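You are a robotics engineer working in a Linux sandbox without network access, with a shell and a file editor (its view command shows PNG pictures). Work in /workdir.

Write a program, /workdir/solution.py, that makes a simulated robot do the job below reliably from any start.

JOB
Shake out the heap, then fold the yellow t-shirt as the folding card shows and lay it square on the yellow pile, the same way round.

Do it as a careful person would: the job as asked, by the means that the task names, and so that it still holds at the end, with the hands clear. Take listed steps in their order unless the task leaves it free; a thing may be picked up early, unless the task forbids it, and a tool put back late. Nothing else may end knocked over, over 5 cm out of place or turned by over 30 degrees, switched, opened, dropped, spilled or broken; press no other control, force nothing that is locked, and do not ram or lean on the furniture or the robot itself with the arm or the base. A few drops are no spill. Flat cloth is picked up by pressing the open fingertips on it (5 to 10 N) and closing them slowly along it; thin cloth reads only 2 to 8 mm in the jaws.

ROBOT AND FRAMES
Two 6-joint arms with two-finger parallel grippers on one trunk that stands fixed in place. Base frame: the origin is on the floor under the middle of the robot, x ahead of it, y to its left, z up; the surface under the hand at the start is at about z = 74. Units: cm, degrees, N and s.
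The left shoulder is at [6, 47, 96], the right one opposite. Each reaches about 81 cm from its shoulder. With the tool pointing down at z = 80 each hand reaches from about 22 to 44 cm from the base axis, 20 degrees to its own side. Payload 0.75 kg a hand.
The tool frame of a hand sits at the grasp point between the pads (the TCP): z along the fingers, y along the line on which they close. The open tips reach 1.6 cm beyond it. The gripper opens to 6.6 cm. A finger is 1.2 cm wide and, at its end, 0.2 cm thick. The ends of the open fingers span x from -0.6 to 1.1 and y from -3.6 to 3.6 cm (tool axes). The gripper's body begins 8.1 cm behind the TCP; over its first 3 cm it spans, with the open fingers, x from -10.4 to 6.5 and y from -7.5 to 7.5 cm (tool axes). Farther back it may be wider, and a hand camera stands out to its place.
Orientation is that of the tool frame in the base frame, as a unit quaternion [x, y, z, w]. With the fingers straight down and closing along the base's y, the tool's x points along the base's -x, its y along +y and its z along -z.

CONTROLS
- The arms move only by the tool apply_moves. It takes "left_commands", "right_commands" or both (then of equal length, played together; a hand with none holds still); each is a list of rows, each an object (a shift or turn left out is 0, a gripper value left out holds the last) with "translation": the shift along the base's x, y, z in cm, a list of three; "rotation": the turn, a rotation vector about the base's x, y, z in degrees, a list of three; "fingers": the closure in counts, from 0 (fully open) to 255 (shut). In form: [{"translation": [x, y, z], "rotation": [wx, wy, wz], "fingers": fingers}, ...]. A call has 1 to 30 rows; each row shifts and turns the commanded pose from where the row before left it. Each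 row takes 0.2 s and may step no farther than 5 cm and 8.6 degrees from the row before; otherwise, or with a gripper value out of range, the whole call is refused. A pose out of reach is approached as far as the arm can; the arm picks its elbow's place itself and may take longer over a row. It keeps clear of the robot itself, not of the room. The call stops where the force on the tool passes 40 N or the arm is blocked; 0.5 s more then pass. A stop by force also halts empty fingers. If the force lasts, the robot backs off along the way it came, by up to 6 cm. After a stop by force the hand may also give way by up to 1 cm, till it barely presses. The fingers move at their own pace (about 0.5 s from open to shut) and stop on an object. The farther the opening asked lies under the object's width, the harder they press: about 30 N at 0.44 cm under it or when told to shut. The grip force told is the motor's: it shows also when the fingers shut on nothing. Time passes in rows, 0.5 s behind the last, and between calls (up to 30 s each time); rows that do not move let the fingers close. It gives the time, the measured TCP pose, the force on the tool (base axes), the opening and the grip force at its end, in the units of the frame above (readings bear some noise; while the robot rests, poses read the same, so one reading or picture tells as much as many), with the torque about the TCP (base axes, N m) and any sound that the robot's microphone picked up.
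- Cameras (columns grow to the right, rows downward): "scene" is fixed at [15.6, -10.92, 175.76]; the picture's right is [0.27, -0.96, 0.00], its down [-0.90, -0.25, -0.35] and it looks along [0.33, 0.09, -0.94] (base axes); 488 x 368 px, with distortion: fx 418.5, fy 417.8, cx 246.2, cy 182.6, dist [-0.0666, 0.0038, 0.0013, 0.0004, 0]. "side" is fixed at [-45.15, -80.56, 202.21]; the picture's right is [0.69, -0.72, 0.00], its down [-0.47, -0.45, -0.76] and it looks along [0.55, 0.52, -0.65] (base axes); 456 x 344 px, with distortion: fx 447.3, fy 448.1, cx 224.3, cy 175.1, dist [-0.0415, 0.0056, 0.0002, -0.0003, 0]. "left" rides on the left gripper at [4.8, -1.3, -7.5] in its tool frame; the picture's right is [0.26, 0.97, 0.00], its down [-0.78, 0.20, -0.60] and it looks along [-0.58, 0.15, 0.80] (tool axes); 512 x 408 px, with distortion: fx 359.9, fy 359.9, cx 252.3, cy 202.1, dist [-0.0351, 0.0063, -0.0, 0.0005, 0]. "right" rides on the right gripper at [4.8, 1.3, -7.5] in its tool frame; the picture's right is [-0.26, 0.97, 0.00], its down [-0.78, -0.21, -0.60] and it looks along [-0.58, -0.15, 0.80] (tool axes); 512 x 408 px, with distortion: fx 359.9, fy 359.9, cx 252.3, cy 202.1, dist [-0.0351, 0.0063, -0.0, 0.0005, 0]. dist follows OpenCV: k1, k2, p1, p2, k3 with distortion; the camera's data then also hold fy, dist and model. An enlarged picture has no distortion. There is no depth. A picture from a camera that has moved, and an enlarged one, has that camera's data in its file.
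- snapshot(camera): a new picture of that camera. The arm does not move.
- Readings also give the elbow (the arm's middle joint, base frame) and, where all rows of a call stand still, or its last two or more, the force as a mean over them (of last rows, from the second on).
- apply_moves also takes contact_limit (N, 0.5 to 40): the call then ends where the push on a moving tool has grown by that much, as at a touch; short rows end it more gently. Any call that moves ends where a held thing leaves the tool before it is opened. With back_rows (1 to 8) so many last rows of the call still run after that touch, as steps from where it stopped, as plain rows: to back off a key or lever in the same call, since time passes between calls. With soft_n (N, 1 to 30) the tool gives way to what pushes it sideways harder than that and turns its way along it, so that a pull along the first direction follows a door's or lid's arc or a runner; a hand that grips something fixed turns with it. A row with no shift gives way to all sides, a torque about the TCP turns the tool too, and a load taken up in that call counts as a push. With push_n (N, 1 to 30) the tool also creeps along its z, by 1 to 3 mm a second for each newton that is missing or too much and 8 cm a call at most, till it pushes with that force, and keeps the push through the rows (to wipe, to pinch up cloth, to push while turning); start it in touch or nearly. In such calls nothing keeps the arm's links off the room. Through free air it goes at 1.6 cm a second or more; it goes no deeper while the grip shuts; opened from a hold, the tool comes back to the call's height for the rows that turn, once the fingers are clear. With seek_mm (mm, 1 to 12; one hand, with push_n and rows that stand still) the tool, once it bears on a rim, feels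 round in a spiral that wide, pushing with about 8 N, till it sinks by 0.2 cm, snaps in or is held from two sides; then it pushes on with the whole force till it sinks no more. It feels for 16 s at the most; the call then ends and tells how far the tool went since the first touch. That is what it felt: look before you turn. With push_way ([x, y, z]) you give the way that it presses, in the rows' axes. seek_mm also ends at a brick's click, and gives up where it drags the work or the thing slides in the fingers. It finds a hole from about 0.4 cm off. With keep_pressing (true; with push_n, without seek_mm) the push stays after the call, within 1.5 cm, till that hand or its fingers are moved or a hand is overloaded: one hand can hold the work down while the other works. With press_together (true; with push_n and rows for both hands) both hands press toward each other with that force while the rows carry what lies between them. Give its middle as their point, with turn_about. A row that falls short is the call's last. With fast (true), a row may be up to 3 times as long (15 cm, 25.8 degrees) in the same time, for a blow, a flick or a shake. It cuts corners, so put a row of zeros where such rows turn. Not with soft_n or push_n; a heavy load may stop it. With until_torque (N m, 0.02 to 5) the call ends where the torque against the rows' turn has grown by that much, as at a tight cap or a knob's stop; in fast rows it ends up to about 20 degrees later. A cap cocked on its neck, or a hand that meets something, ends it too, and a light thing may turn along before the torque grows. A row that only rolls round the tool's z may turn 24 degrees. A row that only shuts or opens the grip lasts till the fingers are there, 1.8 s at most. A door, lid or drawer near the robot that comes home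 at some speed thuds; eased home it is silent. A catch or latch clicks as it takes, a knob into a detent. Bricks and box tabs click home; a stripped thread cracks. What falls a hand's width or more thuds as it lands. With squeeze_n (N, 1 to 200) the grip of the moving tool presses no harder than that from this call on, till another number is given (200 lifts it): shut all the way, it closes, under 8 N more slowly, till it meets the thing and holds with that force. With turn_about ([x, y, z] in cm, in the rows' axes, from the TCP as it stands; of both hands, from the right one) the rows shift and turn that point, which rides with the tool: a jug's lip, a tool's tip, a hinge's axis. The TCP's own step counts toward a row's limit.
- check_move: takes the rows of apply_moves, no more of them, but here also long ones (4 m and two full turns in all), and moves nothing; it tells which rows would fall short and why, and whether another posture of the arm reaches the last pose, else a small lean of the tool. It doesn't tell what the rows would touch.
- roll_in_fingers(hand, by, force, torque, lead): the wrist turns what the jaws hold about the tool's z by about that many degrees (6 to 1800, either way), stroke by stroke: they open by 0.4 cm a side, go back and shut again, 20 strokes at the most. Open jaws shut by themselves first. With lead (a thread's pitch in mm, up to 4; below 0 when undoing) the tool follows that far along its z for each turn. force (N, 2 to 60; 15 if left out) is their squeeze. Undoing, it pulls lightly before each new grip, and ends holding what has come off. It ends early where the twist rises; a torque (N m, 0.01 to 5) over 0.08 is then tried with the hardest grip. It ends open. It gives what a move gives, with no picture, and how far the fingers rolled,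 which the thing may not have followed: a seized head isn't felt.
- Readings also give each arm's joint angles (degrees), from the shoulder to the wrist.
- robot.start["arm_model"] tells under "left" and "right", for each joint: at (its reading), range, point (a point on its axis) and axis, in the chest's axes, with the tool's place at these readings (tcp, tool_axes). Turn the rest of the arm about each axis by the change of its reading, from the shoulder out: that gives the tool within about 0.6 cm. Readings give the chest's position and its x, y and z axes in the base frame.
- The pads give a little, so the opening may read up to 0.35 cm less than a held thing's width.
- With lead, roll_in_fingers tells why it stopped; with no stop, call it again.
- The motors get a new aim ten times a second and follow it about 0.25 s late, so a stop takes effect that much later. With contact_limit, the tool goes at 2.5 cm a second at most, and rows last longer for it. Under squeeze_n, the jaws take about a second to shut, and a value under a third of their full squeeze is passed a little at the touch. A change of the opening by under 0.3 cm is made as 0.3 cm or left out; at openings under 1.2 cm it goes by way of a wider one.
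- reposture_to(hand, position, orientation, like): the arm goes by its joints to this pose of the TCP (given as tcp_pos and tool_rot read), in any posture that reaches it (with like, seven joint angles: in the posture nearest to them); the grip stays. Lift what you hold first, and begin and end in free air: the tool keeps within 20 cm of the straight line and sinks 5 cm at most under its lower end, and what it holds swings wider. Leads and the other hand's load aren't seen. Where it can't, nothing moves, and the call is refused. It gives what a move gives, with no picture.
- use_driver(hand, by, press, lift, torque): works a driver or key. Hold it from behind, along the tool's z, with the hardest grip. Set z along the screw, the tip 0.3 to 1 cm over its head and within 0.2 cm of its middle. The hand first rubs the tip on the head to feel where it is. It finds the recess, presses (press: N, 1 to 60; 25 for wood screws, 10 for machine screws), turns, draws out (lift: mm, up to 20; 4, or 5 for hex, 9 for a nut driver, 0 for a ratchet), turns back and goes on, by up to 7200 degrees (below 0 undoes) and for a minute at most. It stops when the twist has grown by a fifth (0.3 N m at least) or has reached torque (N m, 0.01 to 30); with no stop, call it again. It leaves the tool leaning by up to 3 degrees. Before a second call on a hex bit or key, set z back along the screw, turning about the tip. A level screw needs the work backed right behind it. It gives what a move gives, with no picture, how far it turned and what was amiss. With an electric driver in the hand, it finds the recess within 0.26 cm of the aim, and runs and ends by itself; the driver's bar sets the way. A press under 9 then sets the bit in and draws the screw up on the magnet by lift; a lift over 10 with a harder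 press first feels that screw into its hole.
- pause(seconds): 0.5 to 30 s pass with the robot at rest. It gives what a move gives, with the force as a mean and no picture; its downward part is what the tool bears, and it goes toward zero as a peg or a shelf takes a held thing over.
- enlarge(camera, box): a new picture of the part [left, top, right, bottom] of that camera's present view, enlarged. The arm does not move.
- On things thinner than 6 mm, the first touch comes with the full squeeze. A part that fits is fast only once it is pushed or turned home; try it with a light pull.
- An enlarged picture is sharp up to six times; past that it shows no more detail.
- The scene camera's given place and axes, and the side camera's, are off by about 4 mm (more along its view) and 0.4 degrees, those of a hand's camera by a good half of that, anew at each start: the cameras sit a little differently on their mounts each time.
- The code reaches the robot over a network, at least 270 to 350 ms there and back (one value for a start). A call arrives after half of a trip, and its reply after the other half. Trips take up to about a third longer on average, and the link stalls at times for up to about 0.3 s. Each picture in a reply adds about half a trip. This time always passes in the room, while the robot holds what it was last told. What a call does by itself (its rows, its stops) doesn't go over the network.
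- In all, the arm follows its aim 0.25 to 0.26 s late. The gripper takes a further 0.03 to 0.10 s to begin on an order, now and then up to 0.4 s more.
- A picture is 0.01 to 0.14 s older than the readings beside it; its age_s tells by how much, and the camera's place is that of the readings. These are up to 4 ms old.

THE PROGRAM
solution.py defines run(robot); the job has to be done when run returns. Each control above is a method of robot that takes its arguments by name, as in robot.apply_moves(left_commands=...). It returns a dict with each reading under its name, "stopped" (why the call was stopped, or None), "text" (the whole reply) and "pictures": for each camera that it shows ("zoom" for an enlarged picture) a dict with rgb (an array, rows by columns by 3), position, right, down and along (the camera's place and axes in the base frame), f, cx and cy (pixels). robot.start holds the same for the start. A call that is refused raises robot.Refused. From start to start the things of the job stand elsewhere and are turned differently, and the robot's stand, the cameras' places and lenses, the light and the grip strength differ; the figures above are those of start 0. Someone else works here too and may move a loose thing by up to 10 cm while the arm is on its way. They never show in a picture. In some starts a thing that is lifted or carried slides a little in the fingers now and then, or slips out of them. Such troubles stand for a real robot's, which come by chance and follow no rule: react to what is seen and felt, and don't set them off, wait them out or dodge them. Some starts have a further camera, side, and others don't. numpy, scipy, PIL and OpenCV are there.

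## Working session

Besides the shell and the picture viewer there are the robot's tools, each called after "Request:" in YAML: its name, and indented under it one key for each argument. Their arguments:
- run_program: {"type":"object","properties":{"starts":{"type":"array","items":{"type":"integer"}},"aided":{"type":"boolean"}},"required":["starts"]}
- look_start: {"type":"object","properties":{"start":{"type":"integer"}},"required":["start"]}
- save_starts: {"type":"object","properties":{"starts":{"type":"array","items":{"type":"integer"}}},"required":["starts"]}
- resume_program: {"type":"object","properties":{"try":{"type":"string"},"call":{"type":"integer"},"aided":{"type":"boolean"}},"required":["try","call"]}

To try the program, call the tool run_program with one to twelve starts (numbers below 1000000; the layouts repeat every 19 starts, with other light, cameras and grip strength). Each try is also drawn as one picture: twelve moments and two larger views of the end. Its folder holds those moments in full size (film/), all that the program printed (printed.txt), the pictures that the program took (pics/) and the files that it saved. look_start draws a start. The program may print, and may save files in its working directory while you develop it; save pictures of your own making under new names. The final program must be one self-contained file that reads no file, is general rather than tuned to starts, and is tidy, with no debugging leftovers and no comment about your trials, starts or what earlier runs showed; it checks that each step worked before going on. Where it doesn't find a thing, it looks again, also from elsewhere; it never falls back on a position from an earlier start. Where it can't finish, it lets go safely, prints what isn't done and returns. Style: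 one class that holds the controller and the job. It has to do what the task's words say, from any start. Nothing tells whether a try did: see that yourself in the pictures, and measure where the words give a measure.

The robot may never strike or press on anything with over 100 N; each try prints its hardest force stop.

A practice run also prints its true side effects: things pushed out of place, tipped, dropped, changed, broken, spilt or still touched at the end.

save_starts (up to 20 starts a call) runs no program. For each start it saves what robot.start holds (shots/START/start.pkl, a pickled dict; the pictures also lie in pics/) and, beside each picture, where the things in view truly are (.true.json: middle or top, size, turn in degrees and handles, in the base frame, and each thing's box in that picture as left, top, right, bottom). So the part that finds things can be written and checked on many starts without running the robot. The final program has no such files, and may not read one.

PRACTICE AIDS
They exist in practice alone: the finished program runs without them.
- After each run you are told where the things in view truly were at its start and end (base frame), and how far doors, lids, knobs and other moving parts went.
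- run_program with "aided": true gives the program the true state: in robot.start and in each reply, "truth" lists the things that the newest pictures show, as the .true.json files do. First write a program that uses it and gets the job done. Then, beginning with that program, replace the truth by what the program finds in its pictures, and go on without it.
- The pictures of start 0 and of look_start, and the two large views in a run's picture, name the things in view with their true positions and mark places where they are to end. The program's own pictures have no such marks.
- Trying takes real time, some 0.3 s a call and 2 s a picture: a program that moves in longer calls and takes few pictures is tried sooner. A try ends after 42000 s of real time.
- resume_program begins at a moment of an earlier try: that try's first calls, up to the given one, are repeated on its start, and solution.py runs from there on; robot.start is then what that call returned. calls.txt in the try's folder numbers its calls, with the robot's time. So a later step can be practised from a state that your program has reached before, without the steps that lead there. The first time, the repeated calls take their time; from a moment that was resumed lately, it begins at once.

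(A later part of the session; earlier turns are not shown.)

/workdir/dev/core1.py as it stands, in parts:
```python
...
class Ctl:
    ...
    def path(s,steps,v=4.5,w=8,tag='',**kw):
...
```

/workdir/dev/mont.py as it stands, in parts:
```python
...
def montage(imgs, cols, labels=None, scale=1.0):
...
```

View /workdir/tmp/a.png

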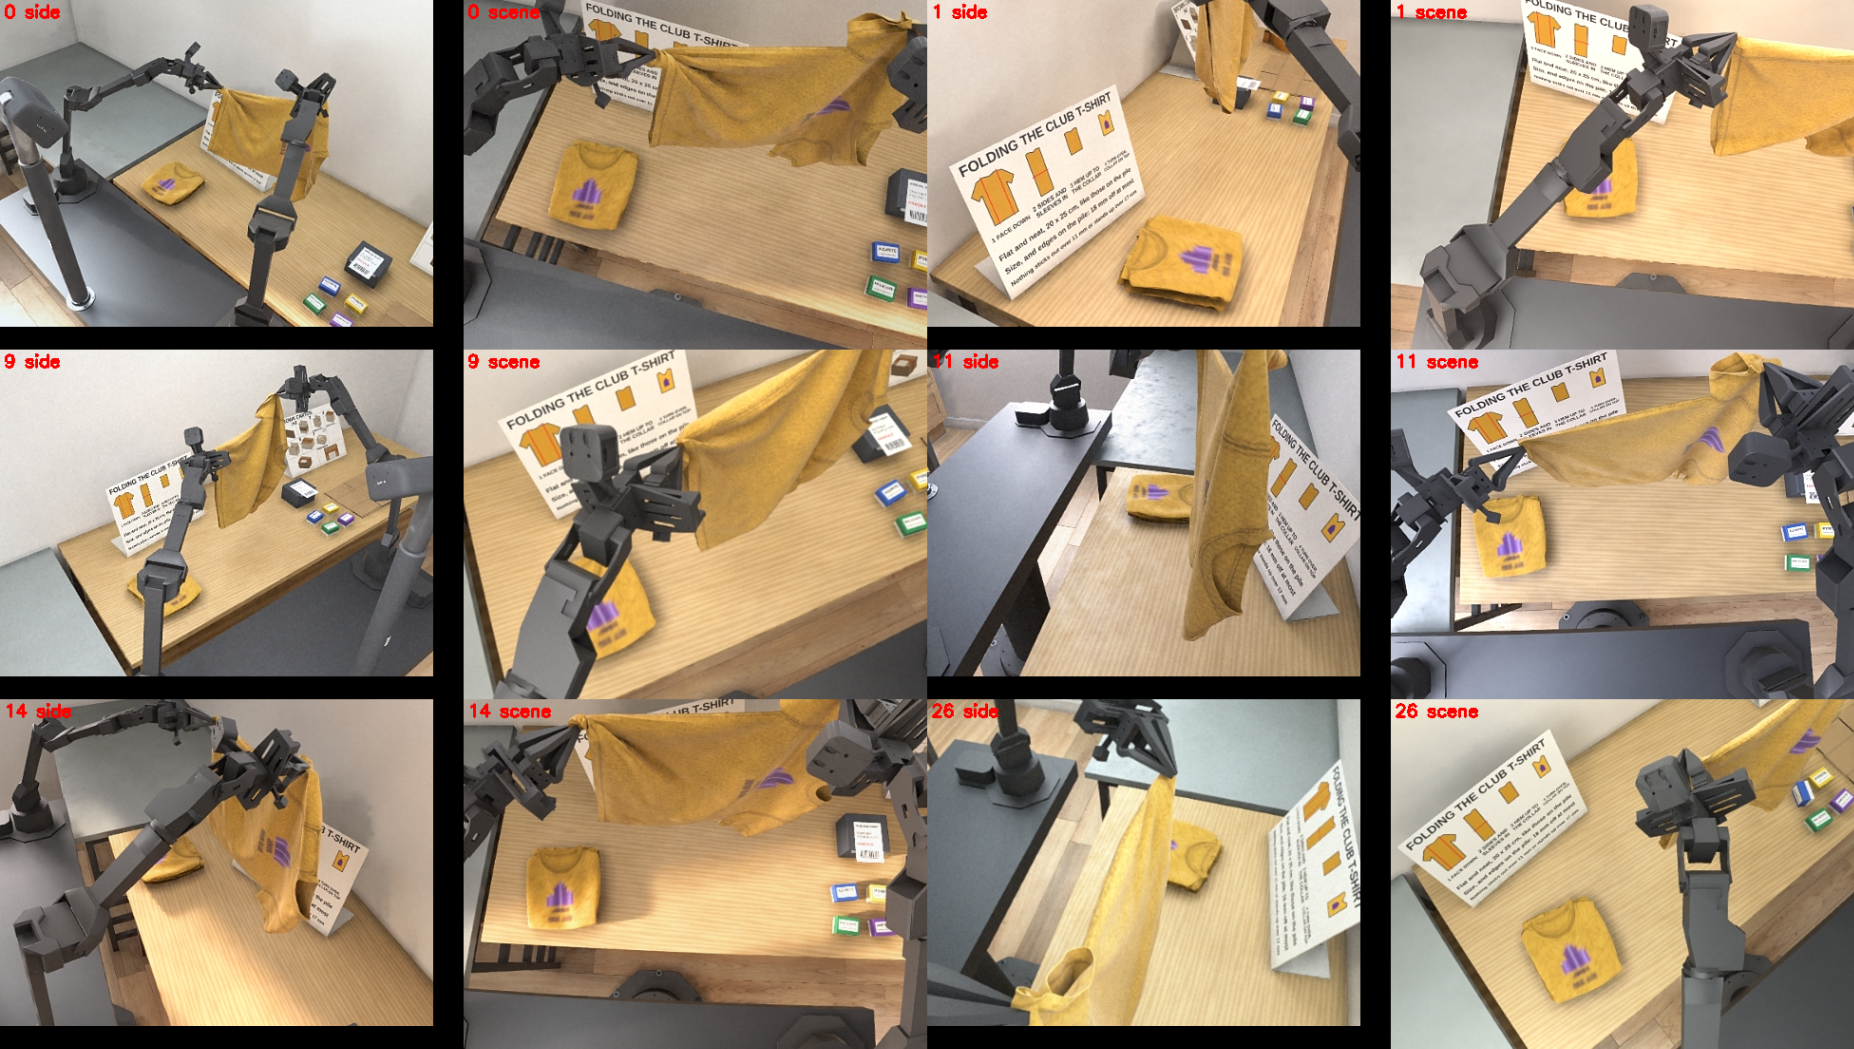

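```bash
cd /workdir && python - <<'EOF'
import sys,glob,cv2; sys.path.insert(0,'dev'); from mont import montage
fs=[glob.glob(f'runs/012_start{k}/z_far*_{c}.png')[0] for k,c in((0,'side'),(11,'side'),(26,'side'),(2,'side'),(11,'scene'),(26,'scene'))]
ims=[cv2.imread(f) for f in fs]; print([i.shape for i in ims])
cv2.imwrite('tmp/a.png',montage([cv2.resize(i,None,fx=620/max(i.shape),fy=620/max(i.shape)) for i in ims],3,[f[9:] for f in fs],1))
EOF
```

```text
[(347, 456, 3), (347, 456, 3), (347, 456, 3), (347, 456, 3), (372, 488, 3), (372, 488, 3)]
```

View /workdir/tmp/a.png

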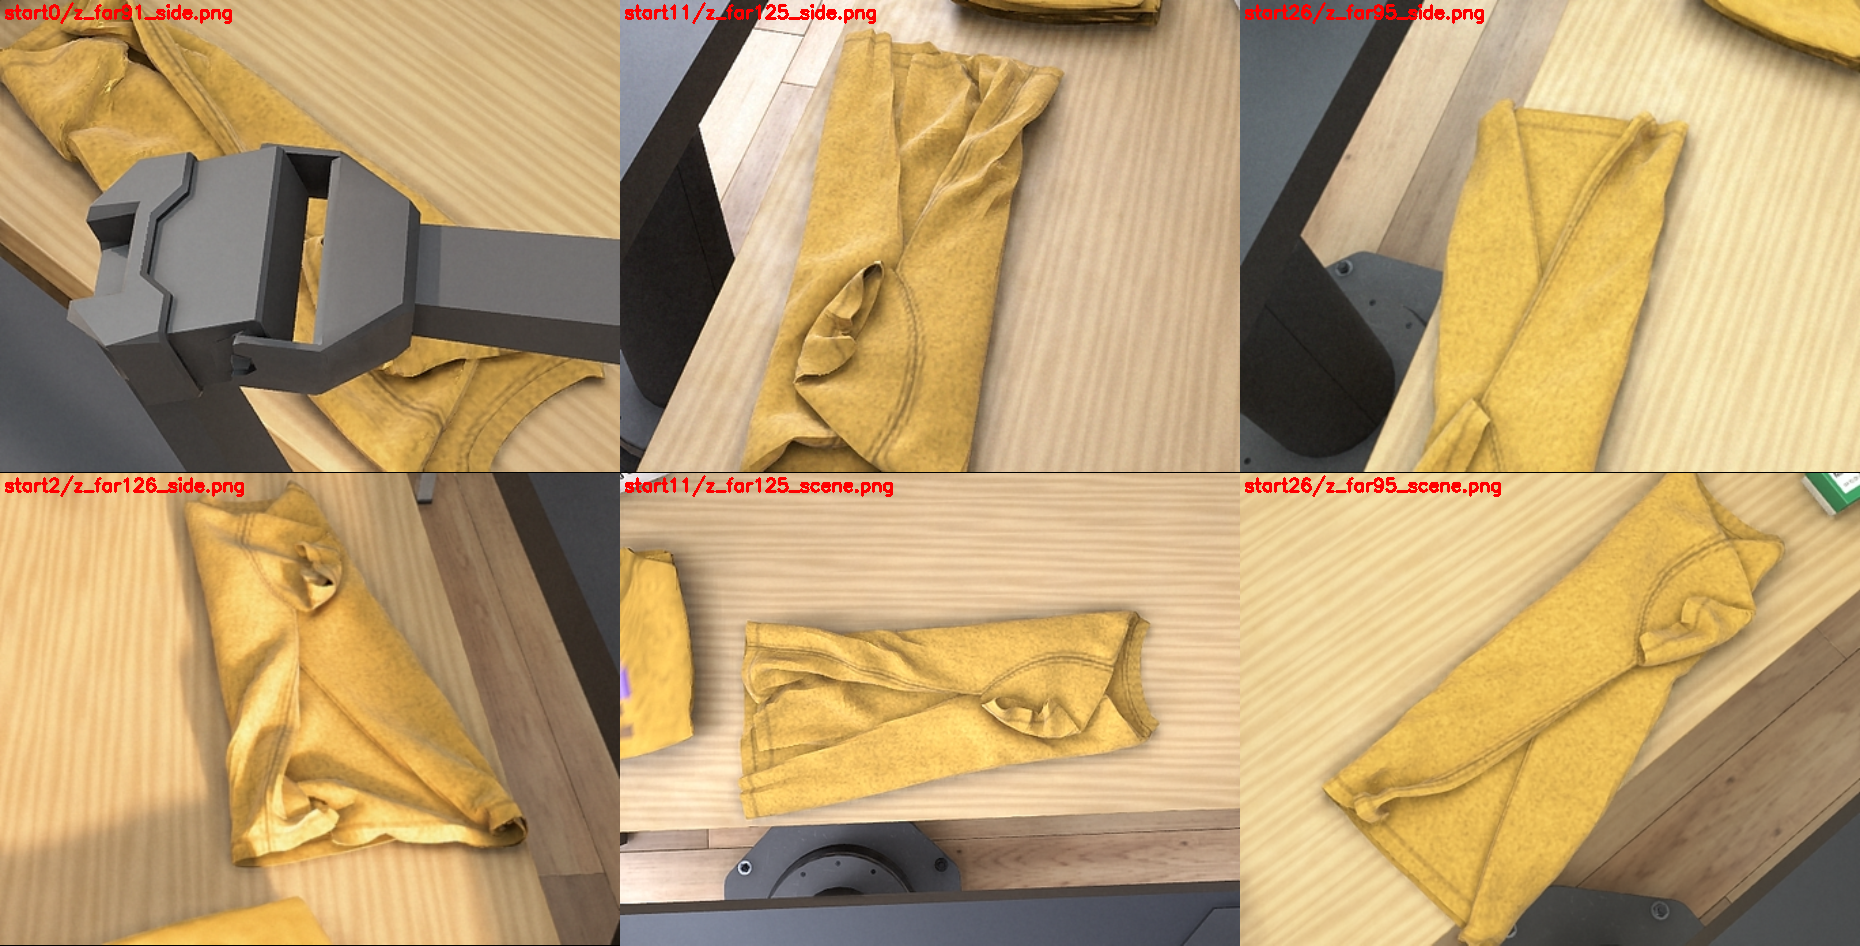

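```bash
cd /workdir && for k in 2 26; do echo "--- $k $(head -1 runs/012_start$k/log.txt | grep -o "'HEM_PINCH.*'EDGE")"; sed -n '/== fold_hem/,$p' runs/012_start$k/log.txt | grep -A6 "  pinch" | grep -v "^--" | cut -c1-200 | sed -e 's/ q \[.*//' | head -21; done; grep -n "near\|gap\|closest" runs/011_start0/log.txt | cut -c1-200 | head -30; sed -n 1,60p dev/e8.py
```

```text
--- 2 'HEM_PINCH': {'closing': 90}, 'EDGE
  pinch {'left': [27.4, 6.4, 74.0, 0.0, -0.0, -2.5], 'right': [45.8, 7.6, 74.0, 43.4, 7.0, 9.2]} 3.5
[129] fold_hem 11r wall 5231 t 286.1  
     l [26.9, 8.8, 86.6, 0.1, 0.0, -0.0] err [-0.4, 2.4, 10.3] F [-0.7, 2.6, -0.4] w 3.53
     r [44.8, 3.8, 86.2, 41.6, 7.0, 6.7] err [-1.1, -3.6, 9.9] F [-2.4, -3.9, -0.2] w 3.47
[130] fold_hem 5r push wall 5233 t 288.2  
     l [27.2, 8.3, 84.7, 0.4, -0.7, -0.3] err [0.3, -0.5, -0.9] F [0.1, -0.5, 1.6] w 0.0
     r [45.0, 4.3, 84.5, 42.4, 7.8, 6.9] err [0.3, 0.5, -0.8] F [0.0, 0.1, 0.3] w 0.0
  pinch {'left': [34.0, -7.8, 74.0, 19.8, -2.8, -8.0], 'right': [45.0, -7.4, 74.0, 0.0, 0.0, 1.7]} 3.5
[134] fold_hem 7r wall 5239 t 293.2  
     l [27.2, 8.2, 89.0, 0.5, 0.1, -0.7] err [-6.7, 16.0, 12.7] F [0.0, 2.7, 0.6] w 3.5
     r [45.3, -0.3, 86.9, 27.8, 3.1, 4.6] err [0.3, 7.0, 10.6] F [0.8, -0.2, -1.9] w 3.5
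[135] fold_hem 5r push wall 5241 t 295.3  
     l [27.5, 7.7, 87.4, 1.1, -0.9, -0.7] err [0.2, -0.5, -0.7] F [0.2, -0.4, 1.6] w 0.0
     r [45.2, 0.2, 86.5, 27.7, 4.9, 4.5] err [-0.1, 0.6, 0.5] F [0.8, 0.5, -0.1] w 0.0
  pinch {'left': [28.2, 6.0, 74.0, 0.0, -0.0, -2.5], 'right': [45.2, 6.8, 74.0, 43.9, 3.2, 4.2]} 3.5
[139] fold_hem 11r wall 5249 t 303.4  
     l [27.7, 8.5, 86.7, 0.1, -0.1, -0.2] err [-0.5, 2.5, 10.4] F [-3.1, 3.4, 0.5] w 3.5
     r [44.2, 3.0, 87.1, 42.4, 5.6, 1.1] err [-1.1, -3.6, 10.8] F [-1.9, -4.8, -0.6] w 3.5
[140] fold_hem 5r push wall 5251 t 305.5  
     l [27.9, 8.0, 84.9, 0.6, -0.7, -0.3] err [0.2, -0.5, -0.9] F [-1.0, -0.8, 1.7] w 0.0
     r [44.7, 3.1, 85.4, 43.0, 5.7, 1.0] err [0.5, 0.1, -0.7] F [1.7, -0.1, 0.5] w 0.0
--- 26 'HEM_PINCH': {'closing': 90, 'opening': 2.5}, 'EDGE
  pinch {'left': [28.6, 15.2, 74.0, 0.0, -0.0, -0.6], 'right': [44.0, 15.4, 74.0, 27.1, 37.2, 53.9]} 2.5
[98] fold_hem 12r wall 2803 t 187.3  
     l [28.4, 14.9, 76.9, 0.5, -0.3, -0.5] err [-0.2, -0.3, 0.6] F [-0.2, -1.2, 2.0] w 2.53
     r [43.4, 14.5, 75.2, 25.3, 37.7, 54.1] err [-0.5, -0.9, -1.1] F [-2.3, -4.7, 1.6] w 2.48
[99] fold_hem 5r push wall 2947 t 193.9  
     l [28.6, 15.3, 73.6, 0.8, -0.3, -0.3] err [-0.1, -0.1, -1.1] F [-2.4, 3.6, 7.1] w 0.0
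     r [44.5, 15.9, 74.9, 27.6, 40.6, 54.5] err [0.1, -0.4, -1.6] F [-4.3, -9.0, 6.9] w 0.3
  pinch {'left': [28.6, 15.4, 74.0, 0.0, -0.0, -0.1]} 2.5
[103] fold_hem 9r wall 3153 t 201.4  
     l [28.4, 15.3, 76.8, 0.7, -0.3, 0.2] err [-0.2, -0.1, 0.5] F [0.4, -0.1, 0.9] w 2.51
[104] fold_hem 5r push wall 3235 t 204.0  
     l [28.5, 15.2, 73.6, 0.7, -0.5, 0.1] err [-0.2, -0.2, -1.3] F [-4.5, 4.3, 9.8] w 0.0
[105] fold_hem 5r wall 3305 t 206.1  
     l [28.1, 15.9, 79.2, -0.3, 1.3, -0.1] err [-0.6, 0.4, -0.9] F [-0.1, -0.2, -1.4] w 2.99
  pinch {'left': [29.0, 14.8, 74.0, 0.0, 0.0, 0.5]} 2.5
[108] fold_hem 9r wall 3423 t 211.6  
     l [28.6, 14.6, 76.6, 0.6, -0.2, 0.6] err [-0.4, -0.3, 0.3] F [0.9, -0.6, 1.1] w 2.51
[109] fold_hem 5r push wall 3622 t 218.2  
     l [28.8, 14.8, 73.8, 0.6, -0.2, 0.5] err [-0.5, -0.3, -1.2] F [-3.1, 1.7, 7.1] w 0.0
[110] fold_hem 5r wall 3675 t 220.2  
     l [28.5, 15.5, 79.6, -0.3, 1.3, 0.3] err [-0.9, 0.4, -0.7] F [-0.5, -0.4, -1.3] w 2.99
9:CHECK A1 gap0 25.0 every row is in reach
10:[3] A1 near wall 5 t 6.8  
14:   gap 17.0
23:CHECK A2 gap0 25.0 every row is in reach
24:[7] A2 near wall 9 t 13.0  
28:   gap 17.4
37:CHECK A3 gap0 25.0 every row is in reach
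38:[11] A3 near wall 13 t 18.1  
42:   gap 17.3
51:CHECK A4 gap0 25.0 right hand would fall short: row 14 (row 14: the arm would meet the other arm; short by 0.5 cm and 0.0 degrees; another posture of the arm reaches the last pose)
52:[15] A4 near wall 18 t 23.8  
56:   gap 17.5
65:CHECK A5 gap0 25.0 left hand would fall short: row 10 (row 10: the arm would meet the other arm; short by 0.3 cm and 0.0 degrees; another posture of the arm reaches the last pose)
66:[19] A5 near wall 24 t 29.5  
70:   gap 17.4
79:CHECK B1 gap0 25.0 every row is in reach
80:[23] B1 near wall 29 t 35.7  
84:   gap 17.2
93:CHECK B2 gap0 25.0 every row is in reach
94:[27] B2 near wall 34 t 41.3  
98:   gap 17.1
107:CHECK E1 gap0 25.0 every row is in reach
108:[31] E1 near wall 38 t 47.7  
112:   gap 17.5
121:CHECK E2 gap0 25.0 every row is in reach
122:[35] E2 near wall 42 t 52.8  
126:   gap 17.8
135:CHECK E3 gap0 25.0 every row is in reach
136:[39] E3 near wall 46 t 58.3  
140:   gap 18.1
def run(robot):
    s=Ctl(robot); s.park()
    Z=88
    def probe(name,L,R):
        L=np.array(L,float); R=np.array(R,float); u=np.r_[unit(R[:2]-L[:2]),0,0,0,0]
        def hp(h,q):
            q=q.copy(); return q
        s.move({'left':L-5*u+[0,0,8,0,0,0],'right':R+5*u+[0,0,8,0,0,0],'open':3},{'left':L-4*u,'right':R+4*u},speed=10,tag=name+' far')
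        keep={h:(s.aim[h].copy(),s.cmd[h].copy()) for h in HANDS}
        rows=s.rows({'left':L+4*u,'right':R-4*u,'rows':16},HANDS,4)
        for h in HANDS: s.aim[h],s.cmd[h]=keep[h]
        r=robot.check_move(left_commands=rows['left'],right_commands=rows['right'])
        s.say('CHECK',name,'gap0',norm(R[:2]-L[:2])+8,r['text'][:600])
        s.move({'left':L,'right':R},speed=2,tag=name+' near')
        s.say('   gap',norm(s.tip('left')-s.tip('right')).round(1)); s.snap()
        s.move({'left':L-5*u,'right':R+5*u},speed=3)
    def P(x,y,tw,lean,z=Z): return np.r_[x,y,z,lean*heading(tw),tw]
    probe('A1',P(30,4,-90,0),P(47,4,90,35))
    probe('A2',P(30,4,0,25),P(47,4,90,35))
    probe('A3',P(30,4,0,0),P(47,4,90,35))
    probe('A4',P(30,4,-45,25),P(47,4,45,30))
    probe('A5',P(30,4,0,35),P(47,4,20,35))
    probe('B1',P(30,-20,-72,45),P(47,-20,90,20))
    probe('B2',P(30,-20,-20,20),P(47,-20,45,20))
    probe('E1',P(31,28,-90,20),P(31,11,20,20))
    probe('E2',P(31,28,-70,0),P(31,11,0,0))
    probe('E3',P(31,28,-150,0),P(31,11,0,0))
    probe('E4',P(52,28,-90,0,102),P(52,11,0,0,102))
    s.park()
    G={'left':s.grip_pose('left',np.array([58,8.])),'right':s.grip_pose('right',np.array([45,-32.]))}
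    s.mode=1; s.pinch(G); s.say(s.r['text']); s.release(*HANDS); s.park()
```

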